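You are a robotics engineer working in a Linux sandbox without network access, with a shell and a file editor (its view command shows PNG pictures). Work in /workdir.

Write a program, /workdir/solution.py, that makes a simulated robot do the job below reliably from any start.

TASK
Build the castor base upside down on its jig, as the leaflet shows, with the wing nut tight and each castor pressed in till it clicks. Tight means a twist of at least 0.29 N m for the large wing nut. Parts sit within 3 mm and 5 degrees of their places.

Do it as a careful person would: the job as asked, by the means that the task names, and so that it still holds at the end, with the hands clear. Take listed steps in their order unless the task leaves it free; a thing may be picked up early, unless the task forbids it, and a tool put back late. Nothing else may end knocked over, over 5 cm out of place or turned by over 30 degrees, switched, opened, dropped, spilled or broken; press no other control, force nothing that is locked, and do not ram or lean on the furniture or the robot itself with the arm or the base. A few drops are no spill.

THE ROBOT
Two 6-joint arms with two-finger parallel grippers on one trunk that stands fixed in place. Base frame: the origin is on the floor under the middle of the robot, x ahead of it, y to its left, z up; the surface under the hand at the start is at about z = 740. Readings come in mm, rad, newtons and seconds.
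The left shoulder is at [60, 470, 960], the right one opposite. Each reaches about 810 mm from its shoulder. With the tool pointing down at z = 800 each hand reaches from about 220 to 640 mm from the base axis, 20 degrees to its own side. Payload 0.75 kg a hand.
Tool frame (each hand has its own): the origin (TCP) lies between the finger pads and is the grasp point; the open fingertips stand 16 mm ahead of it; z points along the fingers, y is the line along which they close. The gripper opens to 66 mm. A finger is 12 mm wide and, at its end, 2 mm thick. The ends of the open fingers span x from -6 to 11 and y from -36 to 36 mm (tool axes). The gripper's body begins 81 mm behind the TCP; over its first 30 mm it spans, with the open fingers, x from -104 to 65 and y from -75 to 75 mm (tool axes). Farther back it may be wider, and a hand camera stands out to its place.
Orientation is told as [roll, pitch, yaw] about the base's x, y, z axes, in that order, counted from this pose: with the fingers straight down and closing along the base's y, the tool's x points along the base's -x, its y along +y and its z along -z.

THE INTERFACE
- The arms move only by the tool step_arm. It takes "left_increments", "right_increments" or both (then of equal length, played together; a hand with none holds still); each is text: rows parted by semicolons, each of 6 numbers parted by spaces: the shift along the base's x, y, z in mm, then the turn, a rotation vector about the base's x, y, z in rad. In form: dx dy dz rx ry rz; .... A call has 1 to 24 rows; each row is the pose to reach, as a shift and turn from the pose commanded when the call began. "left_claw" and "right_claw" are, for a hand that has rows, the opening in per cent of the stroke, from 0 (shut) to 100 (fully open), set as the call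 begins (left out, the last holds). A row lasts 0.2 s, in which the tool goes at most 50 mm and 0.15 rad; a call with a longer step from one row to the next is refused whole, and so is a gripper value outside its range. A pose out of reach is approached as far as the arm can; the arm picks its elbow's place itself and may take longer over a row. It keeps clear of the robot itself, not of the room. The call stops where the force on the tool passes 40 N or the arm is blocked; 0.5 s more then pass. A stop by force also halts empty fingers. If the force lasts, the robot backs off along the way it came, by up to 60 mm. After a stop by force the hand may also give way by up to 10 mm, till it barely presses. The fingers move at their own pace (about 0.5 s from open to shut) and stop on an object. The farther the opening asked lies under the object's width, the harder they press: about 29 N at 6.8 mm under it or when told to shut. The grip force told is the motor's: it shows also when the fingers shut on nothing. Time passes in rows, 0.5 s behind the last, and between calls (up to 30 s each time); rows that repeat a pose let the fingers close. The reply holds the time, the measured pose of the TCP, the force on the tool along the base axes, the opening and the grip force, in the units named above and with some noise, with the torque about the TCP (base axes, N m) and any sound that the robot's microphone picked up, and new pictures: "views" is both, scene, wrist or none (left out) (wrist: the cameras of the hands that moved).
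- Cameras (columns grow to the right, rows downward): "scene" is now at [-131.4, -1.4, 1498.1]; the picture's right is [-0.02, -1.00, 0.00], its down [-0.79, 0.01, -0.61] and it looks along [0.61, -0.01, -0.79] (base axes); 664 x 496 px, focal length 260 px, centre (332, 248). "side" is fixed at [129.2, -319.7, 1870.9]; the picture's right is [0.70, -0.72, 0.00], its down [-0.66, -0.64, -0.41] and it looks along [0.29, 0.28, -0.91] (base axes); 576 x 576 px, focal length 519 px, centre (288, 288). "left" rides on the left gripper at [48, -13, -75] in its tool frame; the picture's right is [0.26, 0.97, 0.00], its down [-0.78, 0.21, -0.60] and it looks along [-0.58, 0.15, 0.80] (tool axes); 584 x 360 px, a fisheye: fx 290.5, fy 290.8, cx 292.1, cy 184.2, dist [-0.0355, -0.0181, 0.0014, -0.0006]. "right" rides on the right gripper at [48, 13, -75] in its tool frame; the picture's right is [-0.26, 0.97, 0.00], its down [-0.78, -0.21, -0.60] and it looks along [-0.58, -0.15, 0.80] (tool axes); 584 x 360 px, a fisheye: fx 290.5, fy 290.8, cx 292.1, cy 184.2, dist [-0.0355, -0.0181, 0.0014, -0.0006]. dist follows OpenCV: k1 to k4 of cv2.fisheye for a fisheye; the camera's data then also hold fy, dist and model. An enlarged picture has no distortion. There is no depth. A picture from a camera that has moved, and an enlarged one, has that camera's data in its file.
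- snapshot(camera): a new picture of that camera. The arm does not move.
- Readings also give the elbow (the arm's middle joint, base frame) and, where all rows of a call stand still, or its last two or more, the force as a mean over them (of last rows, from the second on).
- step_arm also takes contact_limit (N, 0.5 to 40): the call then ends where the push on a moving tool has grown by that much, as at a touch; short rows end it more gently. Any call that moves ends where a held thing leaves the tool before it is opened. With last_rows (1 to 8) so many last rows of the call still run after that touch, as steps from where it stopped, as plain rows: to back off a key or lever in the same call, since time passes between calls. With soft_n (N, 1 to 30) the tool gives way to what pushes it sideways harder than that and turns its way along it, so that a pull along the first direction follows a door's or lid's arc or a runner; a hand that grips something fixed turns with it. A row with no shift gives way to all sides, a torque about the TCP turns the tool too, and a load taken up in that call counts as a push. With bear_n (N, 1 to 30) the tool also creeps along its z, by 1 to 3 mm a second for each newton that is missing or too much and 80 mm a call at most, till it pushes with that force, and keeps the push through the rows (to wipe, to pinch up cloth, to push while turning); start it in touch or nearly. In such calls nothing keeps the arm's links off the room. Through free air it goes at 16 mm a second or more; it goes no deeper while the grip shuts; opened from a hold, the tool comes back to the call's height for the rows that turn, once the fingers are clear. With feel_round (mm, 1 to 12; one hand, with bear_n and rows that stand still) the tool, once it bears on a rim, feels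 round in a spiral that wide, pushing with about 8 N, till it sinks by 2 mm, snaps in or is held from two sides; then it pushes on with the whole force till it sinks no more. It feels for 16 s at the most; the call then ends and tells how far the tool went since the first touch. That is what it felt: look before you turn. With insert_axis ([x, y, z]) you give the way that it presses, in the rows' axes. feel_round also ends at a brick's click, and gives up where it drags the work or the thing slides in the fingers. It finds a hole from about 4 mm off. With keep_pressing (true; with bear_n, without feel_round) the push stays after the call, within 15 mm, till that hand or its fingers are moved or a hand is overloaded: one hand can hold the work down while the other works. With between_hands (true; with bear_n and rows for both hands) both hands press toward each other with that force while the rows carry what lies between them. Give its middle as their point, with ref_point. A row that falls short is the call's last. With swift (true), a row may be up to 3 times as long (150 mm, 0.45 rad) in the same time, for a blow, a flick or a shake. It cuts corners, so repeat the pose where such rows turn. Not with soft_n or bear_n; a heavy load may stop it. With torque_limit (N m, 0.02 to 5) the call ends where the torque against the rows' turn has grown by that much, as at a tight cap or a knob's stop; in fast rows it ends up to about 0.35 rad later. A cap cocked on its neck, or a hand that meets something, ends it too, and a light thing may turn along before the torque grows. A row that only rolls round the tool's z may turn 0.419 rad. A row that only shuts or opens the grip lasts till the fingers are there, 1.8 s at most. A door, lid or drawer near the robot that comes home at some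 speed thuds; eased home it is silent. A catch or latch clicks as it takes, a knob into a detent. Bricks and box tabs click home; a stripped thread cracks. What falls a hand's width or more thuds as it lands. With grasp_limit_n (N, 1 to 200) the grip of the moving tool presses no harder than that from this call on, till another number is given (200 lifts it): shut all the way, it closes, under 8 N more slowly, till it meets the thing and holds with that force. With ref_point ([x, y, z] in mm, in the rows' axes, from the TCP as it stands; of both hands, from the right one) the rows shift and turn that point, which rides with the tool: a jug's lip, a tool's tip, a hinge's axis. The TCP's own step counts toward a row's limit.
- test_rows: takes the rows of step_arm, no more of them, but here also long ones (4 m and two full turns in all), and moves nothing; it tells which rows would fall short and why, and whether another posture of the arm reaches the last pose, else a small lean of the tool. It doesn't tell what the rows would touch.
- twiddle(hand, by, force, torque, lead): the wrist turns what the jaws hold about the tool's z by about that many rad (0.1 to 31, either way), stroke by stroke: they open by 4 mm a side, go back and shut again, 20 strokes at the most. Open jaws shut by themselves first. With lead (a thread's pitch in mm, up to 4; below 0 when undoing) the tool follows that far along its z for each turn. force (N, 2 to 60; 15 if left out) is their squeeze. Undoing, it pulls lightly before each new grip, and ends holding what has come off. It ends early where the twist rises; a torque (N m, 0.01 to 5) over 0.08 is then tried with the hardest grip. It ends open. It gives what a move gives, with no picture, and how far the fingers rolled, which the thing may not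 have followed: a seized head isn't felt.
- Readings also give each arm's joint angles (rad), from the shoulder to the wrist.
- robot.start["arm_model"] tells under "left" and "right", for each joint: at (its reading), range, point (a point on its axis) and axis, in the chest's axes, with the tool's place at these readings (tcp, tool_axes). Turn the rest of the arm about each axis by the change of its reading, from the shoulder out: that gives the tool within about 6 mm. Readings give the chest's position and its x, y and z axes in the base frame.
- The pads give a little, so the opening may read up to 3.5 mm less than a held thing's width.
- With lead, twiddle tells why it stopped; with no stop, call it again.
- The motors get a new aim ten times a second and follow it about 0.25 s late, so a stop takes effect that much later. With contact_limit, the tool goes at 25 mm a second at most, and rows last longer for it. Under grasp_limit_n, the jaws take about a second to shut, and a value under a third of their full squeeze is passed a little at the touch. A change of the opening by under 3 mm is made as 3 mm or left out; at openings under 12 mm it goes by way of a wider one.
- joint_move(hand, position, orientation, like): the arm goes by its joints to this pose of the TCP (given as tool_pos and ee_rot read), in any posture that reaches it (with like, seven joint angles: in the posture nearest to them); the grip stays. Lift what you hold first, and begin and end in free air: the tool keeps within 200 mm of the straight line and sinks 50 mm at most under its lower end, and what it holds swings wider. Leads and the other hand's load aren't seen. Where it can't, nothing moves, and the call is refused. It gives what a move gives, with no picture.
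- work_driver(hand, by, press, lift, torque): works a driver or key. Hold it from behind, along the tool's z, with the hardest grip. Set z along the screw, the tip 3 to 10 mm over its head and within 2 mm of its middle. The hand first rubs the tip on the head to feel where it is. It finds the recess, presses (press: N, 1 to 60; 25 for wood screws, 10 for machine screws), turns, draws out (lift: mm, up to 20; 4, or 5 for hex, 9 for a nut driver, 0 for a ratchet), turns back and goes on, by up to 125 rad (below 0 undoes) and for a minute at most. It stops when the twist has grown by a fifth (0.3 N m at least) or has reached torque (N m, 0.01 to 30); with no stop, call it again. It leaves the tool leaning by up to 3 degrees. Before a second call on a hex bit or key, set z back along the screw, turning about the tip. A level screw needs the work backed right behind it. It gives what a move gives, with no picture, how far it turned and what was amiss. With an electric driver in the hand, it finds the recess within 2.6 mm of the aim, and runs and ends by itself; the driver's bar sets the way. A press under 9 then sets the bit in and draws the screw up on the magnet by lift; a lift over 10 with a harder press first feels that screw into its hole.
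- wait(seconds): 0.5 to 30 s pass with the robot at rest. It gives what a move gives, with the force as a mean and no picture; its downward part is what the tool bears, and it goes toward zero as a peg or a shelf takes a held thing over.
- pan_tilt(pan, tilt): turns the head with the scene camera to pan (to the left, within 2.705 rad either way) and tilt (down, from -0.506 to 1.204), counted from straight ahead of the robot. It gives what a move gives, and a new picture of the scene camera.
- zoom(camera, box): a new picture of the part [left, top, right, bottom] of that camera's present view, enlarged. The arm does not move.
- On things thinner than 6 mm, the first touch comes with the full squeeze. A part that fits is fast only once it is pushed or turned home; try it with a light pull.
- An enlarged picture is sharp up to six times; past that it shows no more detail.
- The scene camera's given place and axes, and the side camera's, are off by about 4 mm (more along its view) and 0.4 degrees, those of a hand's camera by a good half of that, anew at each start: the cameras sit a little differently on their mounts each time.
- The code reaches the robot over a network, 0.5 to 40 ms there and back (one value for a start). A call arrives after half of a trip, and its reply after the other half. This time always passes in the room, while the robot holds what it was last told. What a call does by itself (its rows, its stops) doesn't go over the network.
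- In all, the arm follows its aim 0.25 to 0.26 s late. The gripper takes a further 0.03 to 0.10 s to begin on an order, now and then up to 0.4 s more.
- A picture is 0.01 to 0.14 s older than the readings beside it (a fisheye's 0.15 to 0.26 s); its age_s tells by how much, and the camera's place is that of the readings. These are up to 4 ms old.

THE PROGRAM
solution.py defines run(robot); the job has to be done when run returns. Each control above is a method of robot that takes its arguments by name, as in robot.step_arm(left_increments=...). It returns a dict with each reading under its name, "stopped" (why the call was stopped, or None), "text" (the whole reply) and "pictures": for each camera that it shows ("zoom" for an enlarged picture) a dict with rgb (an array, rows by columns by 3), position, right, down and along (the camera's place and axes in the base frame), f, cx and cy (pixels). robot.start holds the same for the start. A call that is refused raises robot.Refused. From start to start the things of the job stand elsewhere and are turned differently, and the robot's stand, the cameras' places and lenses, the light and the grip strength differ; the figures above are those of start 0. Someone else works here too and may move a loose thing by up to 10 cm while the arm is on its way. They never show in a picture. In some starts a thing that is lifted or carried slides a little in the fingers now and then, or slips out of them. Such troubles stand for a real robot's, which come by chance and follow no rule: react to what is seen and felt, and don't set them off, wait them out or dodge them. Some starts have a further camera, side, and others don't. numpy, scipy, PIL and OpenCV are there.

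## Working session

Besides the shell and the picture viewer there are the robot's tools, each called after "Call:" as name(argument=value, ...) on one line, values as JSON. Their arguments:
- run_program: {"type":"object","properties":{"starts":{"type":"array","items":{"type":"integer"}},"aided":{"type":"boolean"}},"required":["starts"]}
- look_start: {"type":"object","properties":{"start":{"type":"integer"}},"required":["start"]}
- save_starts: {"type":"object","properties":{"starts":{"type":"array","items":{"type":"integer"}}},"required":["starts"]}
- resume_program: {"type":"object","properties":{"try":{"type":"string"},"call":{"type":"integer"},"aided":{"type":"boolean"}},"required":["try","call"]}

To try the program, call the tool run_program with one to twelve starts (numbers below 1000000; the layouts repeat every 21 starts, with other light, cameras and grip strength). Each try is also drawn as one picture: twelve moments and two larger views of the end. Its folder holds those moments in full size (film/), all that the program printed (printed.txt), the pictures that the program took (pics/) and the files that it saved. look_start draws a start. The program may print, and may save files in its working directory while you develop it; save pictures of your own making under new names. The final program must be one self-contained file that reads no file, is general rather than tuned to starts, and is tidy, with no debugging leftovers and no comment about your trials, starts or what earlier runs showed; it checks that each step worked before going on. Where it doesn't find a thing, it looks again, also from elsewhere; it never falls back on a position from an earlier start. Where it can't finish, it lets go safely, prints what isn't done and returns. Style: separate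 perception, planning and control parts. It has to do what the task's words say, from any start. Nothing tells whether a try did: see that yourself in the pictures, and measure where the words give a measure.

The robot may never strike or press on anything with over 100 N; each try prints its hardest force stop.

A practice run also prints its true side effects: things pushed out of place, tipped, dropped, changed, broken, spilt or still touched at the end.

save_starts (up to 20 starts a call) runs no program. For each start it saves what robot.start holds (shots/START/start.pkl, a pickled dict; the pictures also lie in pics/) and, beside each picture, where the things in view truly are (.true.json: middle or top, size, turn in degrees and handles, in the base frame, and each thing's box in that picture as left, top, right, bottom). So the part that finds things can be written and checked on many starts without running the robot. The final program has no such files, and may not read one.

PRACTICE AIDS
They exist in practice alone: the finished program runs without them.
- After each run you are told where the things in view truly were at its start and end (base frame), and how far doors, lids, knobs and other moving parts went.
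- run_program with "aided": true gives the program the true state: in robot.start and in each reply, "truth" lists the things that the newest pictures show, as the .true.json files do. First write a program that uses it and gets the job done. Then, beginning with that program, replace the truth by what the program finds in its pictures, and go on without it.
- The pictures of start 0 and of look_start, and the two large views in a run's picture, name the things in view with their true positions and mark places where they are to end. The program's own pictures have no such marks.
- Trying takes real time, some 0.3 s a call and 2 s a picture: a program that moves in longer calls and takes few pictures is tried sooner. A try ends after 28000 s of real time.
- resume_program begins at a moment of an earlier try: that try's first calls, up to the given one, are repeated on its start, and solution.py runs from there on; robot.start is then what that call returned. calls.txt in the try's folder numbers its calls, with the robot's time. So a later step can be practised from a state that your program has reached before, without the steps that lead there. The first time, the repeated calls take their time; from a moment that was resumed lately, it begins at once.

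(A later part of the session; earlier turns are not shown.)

```bash
cd /workdir && cat src/40_arm.py src/30_kin.py
```

```text
# ======================================================================================
# Control
# ======================================================================================

class Trouble(Exception):
    """A step that did not go as planned."""


class Stopped(Trouble):
    """A move that the robot ended early."""


class Mislaid(Trouble):
    """A part that is not where it was thought to be."""

    def __init__(self, body):
        super().__init__(f"the {body.shape.name} is not where it was")
        self.body = body


class Replan(Trouble):
    """A step that has to be planned anew from what a closer look has shown."""


class Arm:
    """One arm: where it truly is, and how its soft joints are brought where they should be."""

    PLAY = np.array([0.05, 0.15, 0.35, 0.1, 0.15, 0.12]) * DEG      # of the joints' friction
    GIVE = np.array([0, 2, 1, 3, 2, 0]) * 1e-3 * DEG                # sag for each mm of lever
    STALL = 4.2 * DEG           # the lag of a shoulder that is too weak to rise
    STROKE = 66.0

    def __init__(self, rig, side):
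        self.rig, self.side = rig, side
        start = rig.robot.start
        self.chain = Chain(start["arm_model"][side], start["chest position"])
        self.read(start)
        self.lens = View(start["pictures"][side])
        self.mount = inverse(self.chain.reading(self.q)) @ self.lens.told
        self.load = None
        self.bias = np.zeros(6)                     # where the joints rest, beyond their sag
        self.aim = self.q - self.sag(self.q)        # the joint angles that were last commanded
        self.synced = False                         # whether those are known, not just guessed

    def read(self, reply):
        side = self.side
        axes = Rotation.from_euler("xyz", reply[side + "_ee_rot"]).as_matrix() @ DOWN
        coarse = np.array(reply[side + "_joint angles"])[Chain.JOINTS]
        fine = self.chain.angles(frame(axes, reply[side + "_tool_pos"]))
        self.q = fine if abs(fine - coarse).max() < 0.02 else coarse
        self.opening = reply[side + "_grip_width"]

    @property
    def pose(self):
        return self.chain.forward(self.q)

    @property
    def mass(self):
        return GRIPS[self.load.shape].mass if self.load else 0.0

    @property
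    def reserve(self):
        return self.chain.reserve(self.q, self.mass)

    def points(self, *openings):
        """Points all over the hand and its load, in the tool's frame."""
        points = hand_points(self.chain, self.opening, *openings)
        return np.r_[points, apply(self.load.held, self.load.shape.cloud)] if self.load else points

    def sag(self, q):
        return self.bias - self.chain.jacobian(q)[2] * (self.GIVE + GRAVITY * self.mass / Chain.STIFFNESS)

    def play(self, q):
        """By how much each joint trails its aim. The shoulder's friction grows with its burden."""
        return self.PLAY * [1, 1 + abs(self.chain.burden(q, self.mass)) / 2, 1, 1, 1, 1]

    def send(self, aims, opening=None):
        """Commands a row for each set of joint angles."""
        options = {} if opening is None else {self.side + "_claw": float(min(100 * opening / self.STROKE, 100))}
        for first in range(0, len(aims), 24):
            chunk, origin = np.clip(aims[first:first + 24], *self.chain.stops), self.chain.reading(self.aim)
            rows = [difference(self.chain.reading(aim), origin) for aim in chunk]
            options[self.side + "_increments"] = "; ".join(
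                " ".join(f"{value:.5f}" for value in row) for row in rows)
            reply = self.rig.call("step_arm", **options)
            if reply["stopped"] or "out of reach" in reply["text"]:
                self.lose_aim()
                raise Stopped(f"the {self.side} arm stopped: {reply['stopped'] or 'out of reach'}")
            self.aim = chunk[-1]

    def lose_aim(self):
        """Takes up from the readings, after the robot has changed the commanded pose itself."""
        self.aim, self.synced = self.q - self.sag(self.q), False

    def sync(self, q=None):
        """Commands a pose outright, in free air, so that the steps from it are known again."""
        q = self.q if q is None else q
        aim = q - self.sag(q) + self.bias
        pose = self.chain.reading(aim)
        angles = Rotation.from_matrix(pose[:3, :3] @ DOWN).as_euler("xyz")
        reply = self.rig.call("joint_move", hand=self.side, position=pose[:3, 3].tolist(),
                              orientation=angles.tolist(), like=np.insert(aim, 2, 0).tolist())
        self.aim, self.bias, self.synced = aim, np.zeros(6), True
        if reply["stopped"] or abs(self.q - q).max() > 0.1:
            self.lose_aim()

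    def follow(self, path, opening=None, rest=0, free=True):
        """Takes the joints along a list of angles, leading each by what its friction holds back.

        rest is the number of rows to stand still after that; free says that the hand ends in
        free air, where the way the joints trail tells how far they sag.
        """
        aims, play = [self.aim], self.play(self.q)
        held, way = self.q.copy(), np.zeros(6)
        lead = np.clip(self.aim - self.q + self.sag(self.q), -play, play)
        for goal in path:
            way, play = np.where(abs(goal - held) > 0.04 * DEG, np.sign(goal - held), 0), self.play(goal)
            held, lead = np.where(way, goal, held), np.where(way, way * play, lead * 0.5)
            aims += self.rows_between(aims[-1], goal - self.sag(goal) + lead)
        self.send(aims[1:] + aims[-1:] * rest, opening)
        lag = self.q - self.aim
        if lag[1] + lag[2] / 2 > self.STALL and self.reserve < 1.5:
            self.chain.strength -= max(self.reserve + 0.1, 0)
            self.sync()
        elif free:
            trailing = self.sag(self.q) - lag
            expected = np.where(way, way * play, np.clip(trailing, -play, play))
            step = np.clip((expected - trailing) * 0.55, -0.4 * DEG, 0.4 * DEG)
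            self.bias = np.clip(self.bias + step, -2 * DEG, 2 * DEG)

    def rows_between(self, old, new):
        """Aims from old to new, so many that no row is too long. A burdened shoulder rises slowly."""
        rate = max(0.012, (self.chain.reserve(np.array([old, new]), self.mass).min() - 0.3) / 20)
        count = max(1, math.ceil((old - new)[1] / rate))
        while True:
            aims = np.linspace(old, new, count + 1)
            poses = self.chain.reading(aims)
            steps = np.array([difference(a, b) for a, b in zip(poses[1:], poses)])
            excess = max(np.linalg.norm(steps[:, :3], axis=1).max() / 48,
                         np.linalg.norm(steps[:, 3:], axis=1).max() / 0.145,
                         abs(new - old).max() / count / 0.25)
            if excess <= 1:
                return list(aims[1:])
            count = max(count + 1, int(count * excess))

    def line(self, goal, pace=30.0, **options):
        """Takes the tool straight to a pose, by pace in each row."""
        start = self.pose
        step = difference(goal, start)
        count = max(1, math.ceil(max(norm(step[:3]) / pace, norm(step[3:]) / 0.11)))
        self.trace([blend(start, goal, (k + 1) / count) for k in range(count)], **options)

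    def trace(self, poses, **options):
        """Takes the tool through some poses that lie close together."""
        path = [self.q]
        for pose in poses:
            path.append(self.chain.toward(pose, path[-1], self.mass))
            miss = difference(pose, self.chain.forward(path[-1]))
            if norm(miss[:3]) > 4 or norm(miss[3:]) > 12 * DEG or abs(path[-1] - path[-2]).max() > 1.5:
                raise Trouble(f"a move of the {self.side} arm is out of reach")
        self.follow(path[1:], **options)

    def settle(self, goal, across=0.6, along=1.5, lean=0.6 * DEG, tries=5, point=(0, 0, 0)):
        """Nudges the joints till a point of the tool is at its place in the goal."""
        lean *= 4 if self.reserve < 0 else 1
        for count in range(tries + 1):
            miss = apply(goal, point) - apply(self.pose, point)
            if (norm(miss[:2]) < across and abs(miss[2]) < along
                    and norm(difference(goal, self.pose)[3:]) < lean):
                return True
            if count < tries:
                self.follow([self.q + self.nudge(goal, point, across, along, lean)])
        return False

    def nudge(self, goal, point, across, along, lean):
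        """The joints' step toward a goal, leaving alone those that need not move."""
        pose, jacobian = self.pose, self.chain.jacobian(self.q)
        jacobian[:3] += np.cross(jacobian[3:].T, pose[:3, :3] @ point).T
        miss = np.r_[apply(goal, point) - apply(pose, point), difference(goal, pose)[3:]]
        scale = 1 / np.array([across, across, along, lean, lean, lean])
        jacobian, miss = jacobian * scale[:, None], miss * scale
        jitter = np.linalg.norm(jacobian * (self.play(self.q) * 0.25 + 0.025 * DEG), axis=0) ** 2
        best, least, weak = np.zeros(6), math.inf, self.reserve < 0
        for moving in map(np.array, itertools.product((False, True), repeat=6)):
            if moving.any():
                step = np.zeros(6)
                step[moving] = np.linalg.lstsq(jacobian[:, moving], miss, rcond=None)[0]
                cost = norm(jacobian @ step - miss) ** 2 + jitter[moving].sum() * 0.3
                if cost < least and abs(step).max() < 0.3 and not (weak and step[1] < 0):
                    best, least = step, cost
        return best

    def catch_up(self, goal):
        """Shifts the aim by what the tool lacks to a pose, against a steady push or sag."""
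        lack = self.chain.toward(goal, self.q, self.mass) - self.q
        self.send(self.rows_between(self.aim, self.aim + lack.clip(-3 * DEG, 3 * DEG)))

    def press(self, goal, point, force):
        """Aims so far beyond a pose that a point of the tool, held up there, bears straight down."""
        q = self.chain.solve(goal)
        jacobian = self.chain.jacobian(q)
        torques = -force * (jacobian[2] + np.cross(jacobian[3:].T, goal[:3, :3] @ point)[:, 2]) / 1000
        flex, play = torques / Chain.STIFFNESS, self.play(q)
        aim = q - self.sag(q) + flex + np.clip(flex, -play, play)
        self.send([*np.linspace(self.aim, aim, 4)[1:], aim])

    def relax(self):
        """Stops bearing on what the hand touches."""
        self.follow([self.q], free=False)

    def roll(self, angle, opening=None, pause=0):
        """Rolls the hand to an angle about the tool's z, after a pause of so many rows for the fingers."""
        aim = np.r_[self.aim[:5], angle * self.chain.signs[5]]
        aims = np.linspace(self.aim, aim, 2 + int(abs(aim - self.aim)[5] / 0.4))[1:]
        self.send([self.aim] * pause + list(aims), opening)

    @property
    def rolled(self):
        """The roll that was commanded, and the one that was reached."""
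        return self.aim[5] * self.chain.signs[5], self.q[5] * self.chain.signs[5]

    def grip(self, opening):
        self.send([self.aim] * 2, opening)

    def fingers(self):
        """The fingers as bodies in the tool's frame."""
        return [Body(shift(0, side * self.opening / 2, 0), shape=FINGERS[side]) for side in (1, -1)]

    def pixels(self, tool, points):
        """Where some points lie in the wide picture of the hand's camera, with the tool at a pose."""
        local = apply(inverse(tool @ self.mount), points)
        return unit(local[..., :2]) * np.arccos(unit(local)[..., 2:]) * self.lens.f * 0.985 + self.lens.centre

    def margin(self, tool, point):
        """How many pixels inside that picture a point lies."""
        pixel = self.pixels(tool, point)
        return min(*pixel, *(self.lens.size - pixel))

    def picture(self, points=None):
        """An enlarged picture from the hand's camera that takes in some points, or the fingers."""
        camera, box = self.pose @ self.mount, np.array([[92.0, 0.0], [492.0, 360.0]])
        if points is not None:
            pixels, size = self.pixels(self.pose, points), self.lens.size
            middle = (pixels.min(0) + pixels.max(0)) / 2
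            half = np.minimum(np.maximum(np.ptp(pixels, axis=0) / 2, 55), [200, size[1] / 2])
            middle = np.clip(middle, half, size - half)
            box = np.array([middle - half, middle + half])
        reply = self.rig.call("zoom", camera=self.side, box=box.ravel().round(1).tolist())
        view = View(reply["pictures"]["zoom"], Body(camera))
        view.covers = [(b.shape, inverse(self.mount) @ b.pose, True) for b in self.fingers()]
        return view


class Rig:
    """The robot: both arms and the head."""

    def __init__(self, robot):
        self.robot, self.head, self.snaps = robot, None, 0
        self.arms = [Arm(self, "left"), Arm(self, "right")]

    def call(self, control, **arguments):
        try:
            reply = getattr(self.robot, control)(**arguments)
        except self.robot.Refused as refusal:
            raise Trouble(f"{control} was refused: {refusal}") from refusal
        if "left_tool_pos" in reply:
            self.snaps += str(reply.get("heard")).count("snap")
            for arm in self.arms:
                arm.read(reply)
        return reply

    def head_view(self):
        """One sharp picture of all the work top, out of enlarged parts of the head's."""
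        self.head = self.head or View(self.call("pan_tilt", pan=0, tilt=0.85)["pictures"]["scene"])
        pixels = self.head.project([*itertools.product((220, 900), (-760, 620), [TABLE]), (970, 0, TABLE + 270)])
        low, high = np.maximum(pixels.min(0), 0), np.minimum(pixels.max(0), self.head.size)
        tile = self.head.size / min(6, 1500 / self.head.f)
        firsts = map(np.linspace, low, high - tile, np.ceil((high - low) / tile).astype(int))
        return View(stitch([self.call("zoom", camera="scene", box=np.r_[first, first + tile].tolist())["pictures"]["zoom"]
                            for first in map(np.array, itertools.product(*firsts))]))


# ======================================================================================
# Planning
# ======================================================================================

class Chain:
    """The kinematics of one arm: waist, shoulder, elbow, forearm roll, wrist pitch and roll.

    Joint angles are always the ones that the motors read; offsets and base say how the arm truly
    stands. The wrist is kept bent to one side, since the arm gets stuck where it is straight.
    Most methods take stacks of angles or poses as well.
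    """

    UPPER, FORE, HAND = np.array([59.55, 0.0, 300.0]), 300.0, 199.75
    JOINTS = [0, 1, 3, 4, 5, 6]             # the readings have a seventh, unused, joint
    AXES = np.array([EZ, EY, EY, EZ, EY, EZ])
    CROSS = np.cross(np.eye(3), AXES[:, None])
    SPARE = np.array([0.05, 0.005, 0.25, 0.3, 0.03, 0.12])      # what a plan leaves of each range
    STIFFNESS = np.array([50, 300, 300, 12.5, 115, 8.4])        # N m for each rad
    MASSES = np.array([0.82, 1.12, 0.44])   # kg, as if at the elbow, the wrist and the TCP

    def __init__(self, model, chest):
        self.shoulder = np.array(chest, float).round() + model["point"][1]
        self.outward = np.sign(self.shoulder[1])
        self.signs = np.where(self.AXES[:, 2] > 0, model["axis"][0][2], 1.0)
        self.stops = np.array(model["range"])[self.JOINTS].T + [[0.004], [-0.004]]
        self.low, self.high = self.stops + [[0.056], [-0.056]]
        self.high[1], self.low[2], self.low[4] = self.stops[1, 1], 0.3, 0.17
        self.offsets, self.base = np.zeros(6), np.eye(4)
        self.strength = 14.0                # the burden (N m) under which the shoulder can just rise

    def links(self, q):
        """The rotation after each joint, and the places of the elbow, the wrist and the TCP."""
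        angles = (q * self.signs)[..., None, None]
        own = np.eye(3) + np.sin(angles) * self.CROSS + (1 - np.cos(angles)) * (self.CROSS @ self.CROSS)
        turns = list(itertools.accumulate(np.moveaxis(own, -3, 0), np.matmul))
        elbow = self.shoulder + turns[1] @ self.UPPER
        wrist = elbow + turns[2][..., 2] * self.FORE
        return turns, elbow, wrist, wrist + turns[5][..., 2] * self.HAND

    def reading(self, q):
        """The pose that the robot reads at these joint angles."""
        turns, _, _, tcp = self.links(q)
        return frame(turns[5], tcp)

    def forward(self, q):
        """The true pose at these joint angles."""
        return self.base @ self.reading(q + self.offsets)

    def jacobian(self, q):
        turns, elbow, wrist, tcp = self.links(q)
        axes = np.einsum("jab,jb->ja", np.array(turns), self.AXES) * self.signs[:, None]
        return np.c_[np.cross(axes, tcp - np.array([self.shoulder] * 2 + [elbow] + [wrist] * 3)), axes].T

    def angles(self, reading):
        """The joint angles, elbow up, at which the robot reads a pose; stretched if it is too far."""
        wrist = reading[..., :3, 3] - reading[..., :3, 2] * self.HAND - self.shoulder
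        (x, y, z), upper = np.moveaxis(wrist, -1, 0), norm(self.UPPER)
        cosine = (x * x + y * y + z * z - upper ** 2 - self.FORE ** 2) / (2 * upper * self.FORE)
        bend, crank = np.arccos(np.clip(cosine, -1, 1)), math.atan2(self.UPPER[0], self.UPPER[2])
        waist = np.arctan2(y, x)
        slope = np.arctan2(np.hypot(x, y), z) - np.arctan2(np.sin(bend), upper / self.FORE + np.cos(bend))
        rest = turn(EY, -slope - bend) @ turn(EZ, -waist) @ reading
        return self.signs * np.stack([
            waist, slope - crank, bend + crank, np.arctan2(rest[..., 1, 2], rest[..., 0, 2]),
            np.arccos(np.clip(rest[..., 2, 2], -1, 1)), np.arctan2(rest[..., 2, 1], -rest[..., 2, 0])], -1)

    def solve(self, pose):
        """The joint angles for a true pose, whether they are within the ranges or not."""
        return self.angles(inverse(self.base) @ pose) - self.offsets

    def allows(self, q, spare=0.0):
        return ((q > self.low + spare) & (q < self.high - spare)).all(-1)

    def burden(self, q, mass):
        """The torque on the shoulder from the weight of the arm and of a mass in its hand."""
        turns, *places = self.links(q)
        levers = ((np.array(places) - self.shoulder) * turns[0][..., 0]).sum(-1)
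        return GRAVITY * (self.MASSES + [0, 0, mass]) @ levers

    def reserve(self, q, mass):
        return self.strength - self.burden(q, mass)

    def toward(self, pose, last, mass):
        """The joint angles for a pose, coming from others near them.

        Where a joint is at the end of its range or strength the rest stand in, and the tool leans.
        """
        q, weights = last + wrap(self.solve(pose) - last), np.array([1, 1, 1, 20, 20, 20])
        low, high = np.minimum(self.low - 0.03, last), np.maximum(np.minimum(self.high + 0.03, self.stops[1]), last)
        low[1] = last[1] if self.reserve(last, mass) < 0 else low[1]
        free = (q >= low) & (q <= high)
        if not free.all():
            q = np.where(free, last, np.clip(q, low, high))
            for _ in range(4):
                slopes = self.jacobian(q) * free * weights[:, None]
                step = np.linalg.lstsq(slopes, difference(pose, self.forward(q)) * weights, rcond=None)[0]
                q = np.clip(q + np.clip(step, -0.3, 0.3), low, high)
        return q

    def strain(self, q, mass=0.0):
        """How ill a posture suits fine work: stretched, twisted, burdened or near the end of a range."""
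        room = np.minimum(q - self.low, self.high - q)
        cost = ((np.maximum(1.15 - q[..., 2], 0) / 0.34) ** 2 + (q[..., 3] / 2.2) ** 2
                + (np.maximum(0.7 - q[..., 4], 0) / 0.3) ** 2 + (np.maximum(0.13 - room[..., 1], 0) / 0.07) ** 2
                + ((np.maximum(0.25 - room[..., 4:], 0) / 0.2) ** 2).sum(-1))
        if mass > 0.1:
            cost += np.clip((0.8 - self.reserve(q, mass)) / 0.45, 0, 1.8) ** 2
        return np.where(self.allows(q, self.SPARE), cost, np.inf)
```

```bash
cd /workdir && sed -n 1,110p src/23_survey.py; grep -n "AXLE\|STEM\|CASTOR" src/11_parts.py | head -30; cat dev/dbg.py
```

```text
def stitch(pictures):
    """One picture out of enlarged parts of the same camera's view."""
    f = pictures[0]["f"]
    boxes = np.array([np.r_[-p["cx"], -p["cy"], np.shape(p["rgb"])[1] - p["cx"],
                            np.shape(p["rgb"])[0] - p["cy"]] * f / p["f"] for p in pictures])
    low = boxes[:, :2].min(0) + 2
    size = (boxes[:, 2:].max(0) - 2 - low).astype(int)
    rgb = np.zeros((size[1], size[0], 3), np.uint8)
    for picture, box in zip(pictures, boxes):
        scale = f / picture["f"]
        cv2.warpAffine(np.ascontiguousarray(picture["rgb"]),
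                       np.c_[np.eye(2) * scale, box[:2] - low + (scale - 1) / 2],
                       tuple(size), rgb, cv2.INTER_LINEAR, cv2.BORDER_TRANSPARENT)
    return dict(pictures[0], rgb=rgb, cx=-low[0], cy=-low[1])


class Colours:
    """A view's colours, as they differ from that of the bare work top, which many of some pixels show."""

    def __init__(self, view, samples):
        colour = np.log(cv2.GaussianBlur(view.rgb.astype(np.float32), (0, 0), 2) + 10)
        smooth = view.tensor(2.0)[..., ::2].sum(2) < FAINT ** 2
        spots = tuple(samples.astype(int).T[::-1])
        usual = self.commonest(colour[spots][smooth[spots]] if smooth[spots].any() else colour[spots])
        colour -= usual
        self.light, self.warmth = colour.mean(2), colour[..., 0] - colour[..., 2]
        tint = np.linalg.norm(colour - self.light[..., None], axis=2) / max(norm(usual - usual.mean()), 0.08)
        patches = cv2.connectedComponents((smooth & (tint < 1.1)).astype(np.uint8), connectivity=4)[1]
        area, plain = np.bincount(patches.ravel()), smooth & (tint < 0.7)
        self.shaded = (tint < 0.9) & (self.light > -0.9) & (self.light < 0.2)
        tint, light = (np.bincount(patches.ravel(), part.ravel()) / np.maximum(area, 1) for part in (tint, self.light))
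        bare = (area > 300) & (tint < 0.55) & (light > -0.6) & (light < 0.25) & (np.arange(len(area)) > 0)
        self.bare = bare[patches]
        broad = cv2.morphologyEx((self.bare & plain).astype(np.uint8), cv2.MORPH_OPEN, round_kernel(8))
        count, patches = cv2.connectedComponents(broad)
        self.top = (np.bincount(patches[spots], minlength=count) > 3)[patches] & (broad > 0)

    @staticmethod
    def commonest(colours):
        hues = colours - 0.85 * colours.mean(1, keepdims=True)
        alike = np.linalg.norm(hues[:, None] - hues, axis=-1) < 0.06
        return np.median(colours[alike[alike.sum(1).argmax()]], 0)

    def like(self, shape):
        """The pixels that have a colour which a part may have."""
        darkest, lightest, coldest, warmest = TONES[shape]
        return ((self.light > darkest) & (self.light < lightest) & ~self.bare
                & (self.warmth > coldest) & (self.warmth < warmest))


def all_round(count):
    """Directions that are spread evenly over the sphere."""
    rise = (np.arange(count) + 0.5) / count * 2 - 1
    angles = np.arange(count) * math.pi * (3 - math.sqrt(5))
    return np.c_[np.sqrt(1 - rise ** 2)[:, None] * np.c_[np.cos(angles), np.sin(angles)], rise]


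def pitched(step):
    """Directions all round in a shape's x-z plane."""
    return [(math.sin(angle * DEG), 0, math.cos(angle * DEG)) for angle in range(0, 360, step)]


TONES = {LEG: (-3, 3, -0.3, 0.5), DISC: (-1, 1, 0.65, 3), CASTOR: (-3, -0.25, -0.1, 0.5),
         WASHER: (-0.3, 1, 0, 0.6), BUSH: (-0.25, 3, 0.05, 0.6), NUT: (-1, 1, -0.3, 0.6)}
USUAL_RESTS = {     # in the order of the search: large parts first
    LEG: resting(LEG, [EZ], 72), DISC: resting(DISC, [EZ], 1), CASTOR: resting(CASTOR, [EY, -EY], 24),
    WASHER: resting(WASHER, [EZ], 1), BUSH: np.r_[resting(BUSH, [EZ, -EZ], 1), resting(BUSH, [(1, 0, 0.2)], 18)],
    NUT: resting(NUT, [EZ], 12, 2)}
ODD_RESTS = {
    LEG: resting(LEG, [EY, -EY, (0.07, 0, -1), (0.15, 0, 1), (-0.15, 0, 1)], 72),
    DISC: resting(DISC, [(0.2, 0, 1), (0.4, 0, 1), (0.36, 0, -1), -EZ], 12),
    CASTOR: resting(CASTOR, [*pitched(15), *all_round(40)], 18),
    BUSH: resting(BUSH, pitched(20)[1:9], 18), NUT: resting(NUT, all_round(40), 14),
    WASHER: resting(WASHER, [(0.3, 0, 1), (0.7, 0, 1)], 10)}
SWIVELS = np.array([    # the turns of a castor that leave its wheels as they are, in six groups
    shift(AXLE) @ turn(EY, np.arange(first, first + 120, 4) * DEG) @ turn(EZ, flip) @ shift(-AXLE)
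    for first in (0, 120, 240) for flip in (0, math.pi)])
FIXTURE_RESTS = {RACK: resting(RACK, [EZ], 120, 2), PEG_BOARD: resting(PEG_BOARD, [EZ], 120, 2),
                 STAND: resting(STAND, [EZ], 8, 4), LEAFLET: turn(EZ, np.arange(-24, 25) * DEG)}


def observe(view, shape, pose, spread, covers=(), reach=0, widths=(5, 3, 2, 1.3, 1, 1)):
    """A shape fitted to a view, from a pose that may be off by reach, among some other bodies."""
    body, others = Body(pose, spread, shape), view.covers
    view.covers = others + [(cover.shape, cover.pose, False) for cover in covers]
    if reach:
        depth = apply(inverse(view.camera.pose) @ pose, shape.middle)[2]
        offset, _ = best_offset(view, [body], reach * view.f / depth)
        body.pose = shift(view.camera.pose[:3, :2] @ offset * depth / view.f) @ pose
    fit([(view, [body])], widths)
    view.covers = others
    return body


def best_of(bodies):
    return max(bodies, key=lambda body: body.evidence)


def look_alikes(view, body, covers):
    """For a castor whose wheels fit, the likeliest poses with its fork turned about them."""
    if body.shape is not CASTOR or body.support < 0.42:
        return []
    covers = [other for other in covers if norm(other.centre - body.centre) < other.shape.radius + 70]
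    width = max(1.5, 0.7 * view.f / norm(body.centre - view.camera.pose[:3, 3]))
    forks = [best_of(observe(view, CASTOR_FORK, pose, None, covers, widths=(width,)) for pose in group)
             for group in body.pose @ SWIVELS]
    return [fork.pose for fork in sorted(forks, key=lambda fork: -fork.evidence)[:3]]

84:STEM, AXLE = 21.3, np.array([14.1, 0.0, 29.0])      # a castor's stem length and its axle's middle
90:    castor.wall(5.02, 1.6 - STEM, 0)
91:    castor.ring(3.4, -STEM, -1)
92:    castor.ring(5.02, 1.6 - STEM, -1)
93:    castor.drum(5.02, 1 - STEM, 0, sides=10)
99:        wheel = shift(AXLE) @ turn(EX, -side * math.pi / 2)
109:    hood = np.r_[np.c_[np.cos(arc), 0 * arc, -np.sin(arc)] * 22.7, [[0, 0, 5]]] + AXLE
227:LEG, CASTOR, BUSH, NUT = leg_shape(), castor_shape(), bush_shape(), nut_shape()
228:CASTOR_FORK = castor_shape(wheel_edges=False)
LOG=[]
class Proxy:
    def __init__(s,robot,n=0): s._r=robot; s.start=robot.start; s.Refused=robot.Refused; s.n=n; s.t=robot.start.get('t',0); Proxy.me=s; s.last={}; s.peak=0
    def __getattr__(s,name):
        if name.startswith('_'): raise AttributeError(name)
        def call(**k):
            try: r=getattr(s._r,name)(**k)
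            except s.Refused as e: LOG.append(dict(name=name,args=k,refused=str(e))); note('REFUSED',name,str(e)[:200]); raise
            s.n+=1; s.t=r.get('t',s.t)
            keep={a:b for a,b in r.items() if a not in('pictures','arm_model')}
            if 'left_tool_pos' in r: s.last=keep
            if r.get('stopped'): note('STOP',r['stopped'])
            if r.get('heard'): note('HEARD',r['heard'])
            LOG.append(dict(name=name,args=k,reply=keep,n=s.n,where=[f.name for f in traceback.extract_stack() if f.name not in('hook','<lambda>')][-9:-2])); return r
        return call
def note(*a):
    line='[%d %.0fs] '%(Proxy.me.n,Proxy.me.t)+' '.join(('%.2f'%x if isinstance(x,(float,np.floating)) else str(x)) for x in a)
    with open('notes.txt','a') as f: f.write(line+'\n')
def hooked(owner,name):
    def deco(f):
        old=owner[name] if isinstance(owner,dict) else getattr(owner,name)
        def hook(*a,**k): return f(old,*a,**k)
        if isinstance(owner,dict): owner[name]=hook
        else: setattr(owner,name,hook)
    return deco
def force(arm): return np.array(Proxy.me.last[arm.side+'_ft_force'])
DEPTH=[0]; SEEN=[]
@hooked(globals(),'locate')
def _(old,view,shape,poses,spread,covers,reach):
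    b=old(view,shape,poses,spread,covers,reach); SEEN.append((b or Body(poses[0],shape=shape),bool(b),poses[0])); return b
def watch(name):
    @hooked(Observer,name)
    def _(old,o,view,*a):
        top=not DEPTH[0]; n=Proxy.me.n; t=time.process_time()
        if top: os.makedirs('o',exist_ok=True); store((o,view,a),'o/%04d_%s.pkl'%(n,name)); SEEN.clear()
        DEPTH[0]+=1
        try: r=old(o,view,*a)
        finally: DEPTH[0]-=1
        if top:
            if name in('overview','close_view'):
                sc=o.scene; bodies=sc.loose+sc.assembly()+sc.fixtures; im=overlay(view,bodies)
                note(name,'cpu %.1f'%(time.process_time()-t),'turned %.1f'%(sc.turned/DEG),'fitted',len(sc.fitted),'missing',{s.name:c for s,c in sc.missing().items() if c},'loose',[(b.shape.name[:4],*b.centre.round().astype(int).tolist()) for b in sc.loose])
            else:
                view.__dict__.setdefault('found',[]).extend(b for b,_,_ in SEEN)
                if name=='find_nut' and r is not None: view.found.append(Body(o.scene.hub.pose@o.scene.fitted[NUT,0],shape=NUT))
                im=overlay(view,view.found)
                note('   ',name,*['%s %s s%.2f n%d d%s'%(b.shape.name,'' if ok else 'LOST',b.support,b.seen,difference(b.pose,g)*U) for b,ok,g in SEEN],'' if name not in('find_nut','seated_slot','confirm') else r,'cpu %.1f'%(time.process_time()-t))
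                del_found=view.found
            os.makedirs('s',exist_ok=True); cv2.imwrite('s/%04d.jpg'%n,im[...,::-1],[1,88])
        return r
for _n in 'overview close_view refine find_load find_leg find_support seated_slot find_released find_nut confirm'.split(): watch(_n)
@hooked(Job,'step')
def _(old,j):
    os.makedirs('st',exist_ok=True); store(j,'st/%04d.pkl'%Proxy.me.n); pickle.dump(LOG,open('log.pkl','wb'))
    if UNTIL(j): raise KeyboardInterrupt
    try: return old(j)
    except Trouble as e: note('TROUBLE',type(e).__name__,str(e),[f.name for f in traceback.extract_tb(e.__traceback__) if f.name!='hook'][2:]); raise
@hooked(Calibration,'solve')
def _(old,c):
    r=old(c); note('cal',r,c.hub.pose[:3,3]); return r
@hooked(Worker,'carry_out')
def _(old,w,m): note('MOVE',m.arm.side,m.body.shape.name,m.body.centre,'cost %.1f'%m.cost,'staging' if m.staging else ''); old(w,m)
@hooked(Worker,'grasp')
def _(old,w,arm,body,k):
    tool=body.pose@GRIPS[body.shape].poses[k]
    try: old(w,arm,body,k)
    finally: note('  grasp',k,'tilt %.0f'%(180-lean(arm.pose)/DEG),'q',np.array2string(arm.q,precision=2),'miss',difference(tool,arm.pose)*U,'width %.1f of %.1f'%(arm.opening,GRIPS[body.shape].widths[k]),'F',force(arm))
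@hooked(Worker,'release')
def _(old,w,arm,e):
    note('  release',e[:3,3],'off',difference(arm.pose@arm.load.held,e)*U,'tilt %.0f'%(180-lean(arm.pose)/DEG),'q',np.array2string(arm.q,precision=2),'F',force(arm)); return old(w,arm,e)
@hooked(Insertion,'look')
def _(old,s,*a,**k): r=old(s,*a,**k); note('  look miss',s.miss,'rot',difference(s.arm.pose,s.tool(0))[3:]*57.3,'F',force(s.arm),'w %.1f'%s.arm.opening,'m %.0f'%s.arm.margin(s.arm.pose,s.mouth)); return r
@hooked(Arm,'press')
def _(old,arm,goal,point,f):
    try: old(arm,goal,point,f)
    finally: note('  press',f,'tip',apply(arm.pose,point)-apply(goal,point),'rot',difference(arm.pose,goal)[3:]*57.3,'F',force(arm))
@hooked(Worker,'turn_hub')
def _(old,w,a):
    t=w.scene.turned; note('TURN %.0f'%(a/DEG)); old(w,a); note('  turned %.1f -> %.1f'%(wrap(w.scene.turned-t)/DEG,w.scene.turned/DEG))
@hooked(Spanner,'stroke')
def _(old,s,slowly):
    r=old(s,slowly); note('  stroke',slowly,r); return r
@hooked(Insertion,'slide')
def _(old,s,d): note('  slide'); old(s,d)
@hooked(Arm,'sync')
def _(old,arm,q=None):
    p,b=arm.pose,arm.bias/DEG; old(arm,q); note('  sync',arm.side,'moved',difference(arm.pose,p)*U,'bias was',b,'' if q is None else 'miss %s'%(difference(arm.pose,arm.chain.forward(q))*U),'strength %.1f res %.1f'%(arm.chain.strength,arm.reserve),arm.synced)
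@hooked(Worker,'lift')
def _(old,w,arm):
    p=arm.pose; old(w,arm); note('  lift',difference(arm.pose,p)*U,'res %.2f'%arm.reserve)
@hooked(Scene,'adopt')
def _(old,s,b,slot): note('FITTED',b.shape.name,slot); old(s,b,slot)
RESUME=None; UNTIL=lambda j:False
@hooked(Job,'__init__')
def _(old,j,rig):
    if RESUME: j.__dict__.update(fetch(RESUME,Proxy.me).__dict__); AFTER(j)
    else: old(j,rig)
@hooked(Rig,'__init__')
def _(old,r,robot):
    if not RESUME: old(r,robot)
AFTER=lambda j:None
_run=run
def run(robot):
    try: _run(Proxy(robot,int(RESUME[-8:-4]) if RESUME else 0))
    except KeyboardInterrupt: pass
    except Exception: print(traceback.format_exc()[-900:]); note(traceback.format_exc())
    finally: pickle.dump(LOG,open('log.pkl','wb')); note('END')
```

```bash
cd /workdir && sed -n 110,135p src/23_survey.py; sed -n 84,118p src/11_parts.py; cat dev/n.sh; grep -n "TROUBLE\|STOP\|HEARD\|FITTED castor\|MOVE.*castor" runs/039_start74/notes.txt | head -60
```

```text
def locate(view, shape, poses, spread, covers, reach):
    """The best fit from the first of some poses or, if that is poor, from any of them; or None."""
    covers = [body for body in covers if norm(body.centre - poses[0][:3, 3]) < body.shape.radius + 170]
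    widths = (8, 5, 3, 2, 1.3, 1, 1)
    fits = [observe(view, shape, poses[0], spread, covers),
            observe(view, shape, poses[0], spread, covers, reach, widths)]
    if best_of(fits).support < 0.64:
        fits += [observe(view, shape, pose, spread, covers, reach, widths) for pose in poses[1:]]
    if best_of(fits).support < 0.68:
        fits += [observe(view, shape, pose, level_spread(pose, 3, 1.5, 0.06, 0.15), covers)
                 for pose in look_alikes(view, best_of(fits), covers)]
    body = best_of(fits)
    return body if body.support > 0.5 and body.seen > 20 else None


def find_hub(view):
    """The hub on its jig, anywhere before the robot, or None."""
    box = np.array(list(itertools.product((350, 720), (-300, 300), [TABLE + 45])))
    matches = EdgeMap(view).search(HUB, resting(HUB, [EZ], 12, 5), outlined(view, [box]), 6)
    hubs = [observe(view, HUB, pose, level_spread(pose, 8, 8, 0.007, 0.2), widths=(8, 5, 3, 2, 1.3, 1, 1))
            for _, poses in matches[:2] for pose in poses[:1]]
    if not hubs or best_of(hubs).support < 0.55:
        return None
    pose = best_of(hubs).pose
STEM, AXLE = 21.3, np.array([14.1, 0.0, 29.0])      # a castor's stem length and its axle's middle


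def castor_shape(wheel_edges=True):
    """A castor. Origin: on the stem, under its collar; z: away from the stem's tip; y: the axle."""
    castor = Shape(1.5, "castor")
    castor.wall(5.02, 1.6 - STEM, 0)
    castor.ring(3.4, -STEM, -1)
    castor.ring(5.02, 1.6 - STEM, -1)
    castor.drum(5.02, 1 - STEM, 0, sides=10)
    castor.ring(8.0, 0, -1)
    castor.ring(8.0, 1.7)
    castor.wall(8.4, 2.2, 14)
    castor.drum(8.2, 0, 25, sides=12)
    for side in (1, -1):
        wheel = shift(AXLE) @ turn(EX, -side * math.pi / 2)
        if wheel_edges:
            castor.ring(16.07, 21.2, base=wheel)
            castor.ring(20, 19.56, base=wheel)
            castor.ring(20, 10, -1, base=wheel)
            castor.wall(20, 10, 19.56, wheel)
        castor.ring(22.7, 5.45, base=wheel, arc=sorted((-0.25 * side, 1.6 * side)))
        castor.drum(20, 10, 19.56, wheel, sides=20)
        castor.drum(20, 19.56, 21.2, wheel, 18.5, sides=12)
    arc = np.linspace(-0.25, 1.8, 8)
    hood = np.r_[np.c_[np.cos(arc), 0 * arc, -np.sin(arc)] * 22.7, [[0, 0, 5]]] + AXLE
    castor.solids.append(Solid(np.r_[hood + 5.45 * EY, hood - 5.45 * EY]))
    return castor


BUSH_TOP, FLANGE = 25.0, 2.7


def bush_shape():
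    """A bush. Origin: the middle of its narrow end; z: toward the flange."""
#!/bin/bash
# n.sh run lo hi [extra-exclude]: compact notes
awk -F'[][ ]' -v lo=$2 -v hi=$3 '$2+0>=lo && $2+0<=hi' /workdir/runs/$1/notes.txt | grep -v "${4:-zzzz}" | sed 's/ cpu [0-9.]*//; s/  */ /g; s/\[ /[/g; s/the commanded pose is now.*//; s/ loose .*//' | cut -c1-${5:-190}
255:[449 547s] MOVE right castor [ 741.8 -407.9  752.2] cost 13.0 staging
266:[471 582s] TROUBLE Trouble a move of the right arm is out of reach ['fit_one', 'carry_out', '_', 'carry_out', 'put_down', 'line', 'trace']
267:[472 584s] TROUBLE Trouble the right arm has no free way to where it is needed ['recover', 'put_down', 'travel']
268:[472 584s] TROUBLE Trouble the right arm has no free way to where it is needed ['recover', 'put_down', 'travel']
269:[472 584s] TROUBLE Trouble the right arm has no free way to where it is needed ['recover', 'put_down', 'travel']
270:[472 584s] TROUBLE Trouble the right arm has no free way to where it is needed ['recover', 'put_down', 'travel']
271:[472 584s] TROUBLE Trouble the right arm has no free way to where it is needed ['recover', 'put_down', 'travel']
272:[472 584s] TROUBLE Trouble the right arm has no free way to where it is needed ['recover', 'put_down', 'travel']
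273:[472 584s] TROUBLE Trouble the right arm has no free way to where it is needed ['recover', 'put_down', 'travel']
274:[472 584s] TROUBLE Trouble the right arm has no free way to where it is needed ['recover', 'put_down', 'travel']
275:[472 584s] TROUBLE Trouble the right arm has no free way to where it is needed ['recover', 'put_down', 'travel']
```

```bash
cd /workdir && grep -n "TROUBLE\|STOP\|HEARD\|FITTED castor\|MOVE.*castor" runs/039_start20/notes.txt | cut -c1-220 | tail -40;  grep -n "TROUBLE\|STOP\|HEARD\|FITTED castor\|MOVE.*castor" runs/039_start85/notes.txt | cut -c1-220 | tail -30
```

```text
21:[63 76s] TROUBLE Trouble the fingers did not close on the bush as planned ['fit_one', 'clear', 'carry_out', '_', 'carry_out', '_', 'grasp']
423:[821 927s] MOVE right castor [ 447.7 -362.5  760.4] cost 1.7 
440:[849 966s] HEARD snap
445:[853 970s] FITTED castor 3
446:[853 970s] MOVE right castor [ 607.8 -365.3  758.8] cost 3.3 
467:[885 1003s] HEARD snap
472:[889 1007s] FITTED castor 4
473:[889 1007s] MOVE right castor [ 508.9 -466.   759.7] cost 5.1 staging
482:[909 1036s] MOVE right castor [ 372.5 -606.7  761.5] cost 0.8 
500:[937 1068s] HEARD snap
505:[941 1072s] FITTED castor 2
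510:[952 1089s] MOVE right castor [ 298.7 -411.5  759.8] cost 5.1 staging
520:[975 1117s] MOVE right castor [ 443.7 -606.1  761. ] cost 0.7 
535:[999 1147s] HEARD snap
538:[1001 1149s] TROUBLE Trouble the right arm has no free way to where it is needed ['fit_one', 'carry_out', '_', 'carry_out', 'seat', 'finish', '_', 'release', 'look_from', 'travel']
541:[1019 1159s] MOVE right castor [ 428.3 -282.3  816.5] cost 1.2 
553:[1036 1184s] STOP stopped in row 4 (right hand): the force on the tool passed its limit at 43 N (the readings are from after the stop); the commanded pose is now the measured one
555:[1036 1184s] TROUBLE Stopped the right arm stopped: stopped in row 4 (right hand): the force on the tool passed its limit at 43 N (the readings are from after the stop); the commanded pose is now the measured one ['f
556:[1037 1186s] STOP stopped in row 2 (right hand): the held thing left the tool; the commanded pose is now the measured one
557:[1037 1186s] TROUBLE Stopped the right arm stopped: stopped in row 2 (right hand): the held thing left the tool; the commanded pose is now the measured one ['recover', 'follow', 'send']
561:[1055 1195s] MOVE right castor [ 424.8 -282.8  816.6] cost 1.4 
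574:[1074 1220s] STOP stopped in row 4 (right hand): the force on the tool passed its limit at 43 N (the readings are from after the stop); the commanded pose is now the measured one
576:[1074 1220s] TROUBLE Stopped the right arm stopped: stopped in row 4 (right hand): the force on the tool passed its limit at 43 N (the readings are from after the stop); the commanded pose is now the measured one ['f
578:[1077 1228s] HEARD pop
585:[1101 1241s] MOVE right castor [ 371.  -604.9  761.2] cost 0.7 
601:[1127 1271s] HEARD snap
606:[1131 1274s] FITTED castor 0
607:[1131 1274s] MOVE right castor [ 650.8 -470.3  760.8] cost 5.3 staging
617:[1151 1300s] MOVE right castor [ 442.5 -606.2  760.9] cost 2.4 
639:[1186 1336s] HEARD snap
644:[1190 1340s] FITTED castor 1
454:[822 932s] FITTED castor 3
455:[822 932s] MOVE right castor [ 605.5 -596.   761. ] cost 5.0 staging
465:[844 959s] MOVE right castor [ 660.8 -363.8  762.5] cost 0.9 
480:[868 991s] HEARD snap
485:[872 995s] FITTED castor 4
486:[872 995s] MOVE right castor [ 269.6 -495.   760.5] cost 5.1 staging
496:[891 1022s] MOVE right castor [ 661.3 -363.4  762.5] cost 1.0 
511:[919 1060s] HEARD snap
516:[923 1063s] FITTED castor 2
521:[935 1081s] MOVE right castor [ 316.3 -281.2  762. ] cost 0.9 
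539:[962 1108s] HEARD snap
542:[964 1111s] TROUBLE Trouble the right arm has no free way to where it is needed ['fit_one', 'carry_out', '_', 'carry_out', 'seat', 'finish', '_', 'release', 'look_from', 'travel']
545:[980 1119s] MOVE right castor [ 448.9 -291.2  817.1] cost 1.2 
557:[998 1144s] STOP stopped in row 4 (right hand): the force on the tool passed its limit at 43 N (the readings are from after the stop); the commanded pose is now the measured one
559:[998 1144s] TROUBLE Stopped the right arm stopped: stopped in row 4 (right hand): the force on the tool passed its limit at 43 N (the readings are from after the stop); the commanded pose is now the measured one ['fi
561:[1001 1149s] STOP stopped in row 7 (right hand): the force on the tool passed its limit at 40 N (the readings are from after the stop); the commanded pose is now the measured one
562:[1001 1149s] TROUBLE Stopped the right arm stopped: stopped in row 7 (right hand): the force on the tool passed its limit at 40 N (the readings are from after the stop); the commanded pose is now the measured one ['r
564:[1004 1154s] STOP stopped in row 7 (right hand): the force on the tool passed its limit at 40 N (the readings are from after the stop); the commanded pose is now the measured one
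565:[1004 1154s] TROUBLE Stopped the right arm stopped: stopped in row 7 (right hand): the force on the tool passed its limit at 40 N (the readings are from after the stop); the commanded pose is now the measured one ['r
569:[1021 1162s] MOVE right castor [ 439.6 -291.2  816.2] cost 1.4 
582:[1039 1186s] STOP stopped in row 4 (right hand): the force on the tool passed its limit at 43 N (the readings are from after the stop); the commanded pose is now the measured one
584:[1039 1186s] TROUBLE Stopped the right arm stopped: stopped in row 4 (right hand): the force on the tool passed its limit at 43 N (the readings are from after the stop); the commanded pose is now the measured one ['f
585:[1040 1187s] HEARD pop
594:[1069 1212s] MOVE right castor [ 699.9 -422.3  763.4] cost 0.8 
614:[1098 1248s] HEARD snap
619:[1102 1252s] FITTED castor 0
620:[1102 1252s] MOVE right castor [ 343.9 -569.8  760.6] cost 5.3 staging
629:[1120 1277s] MOVE right castor [ 374.9 -602.5  762.5] cost 0.9 
645:[1146 1307s] HEARD snap
650:[1150 1310s] FITTED castor 1
```

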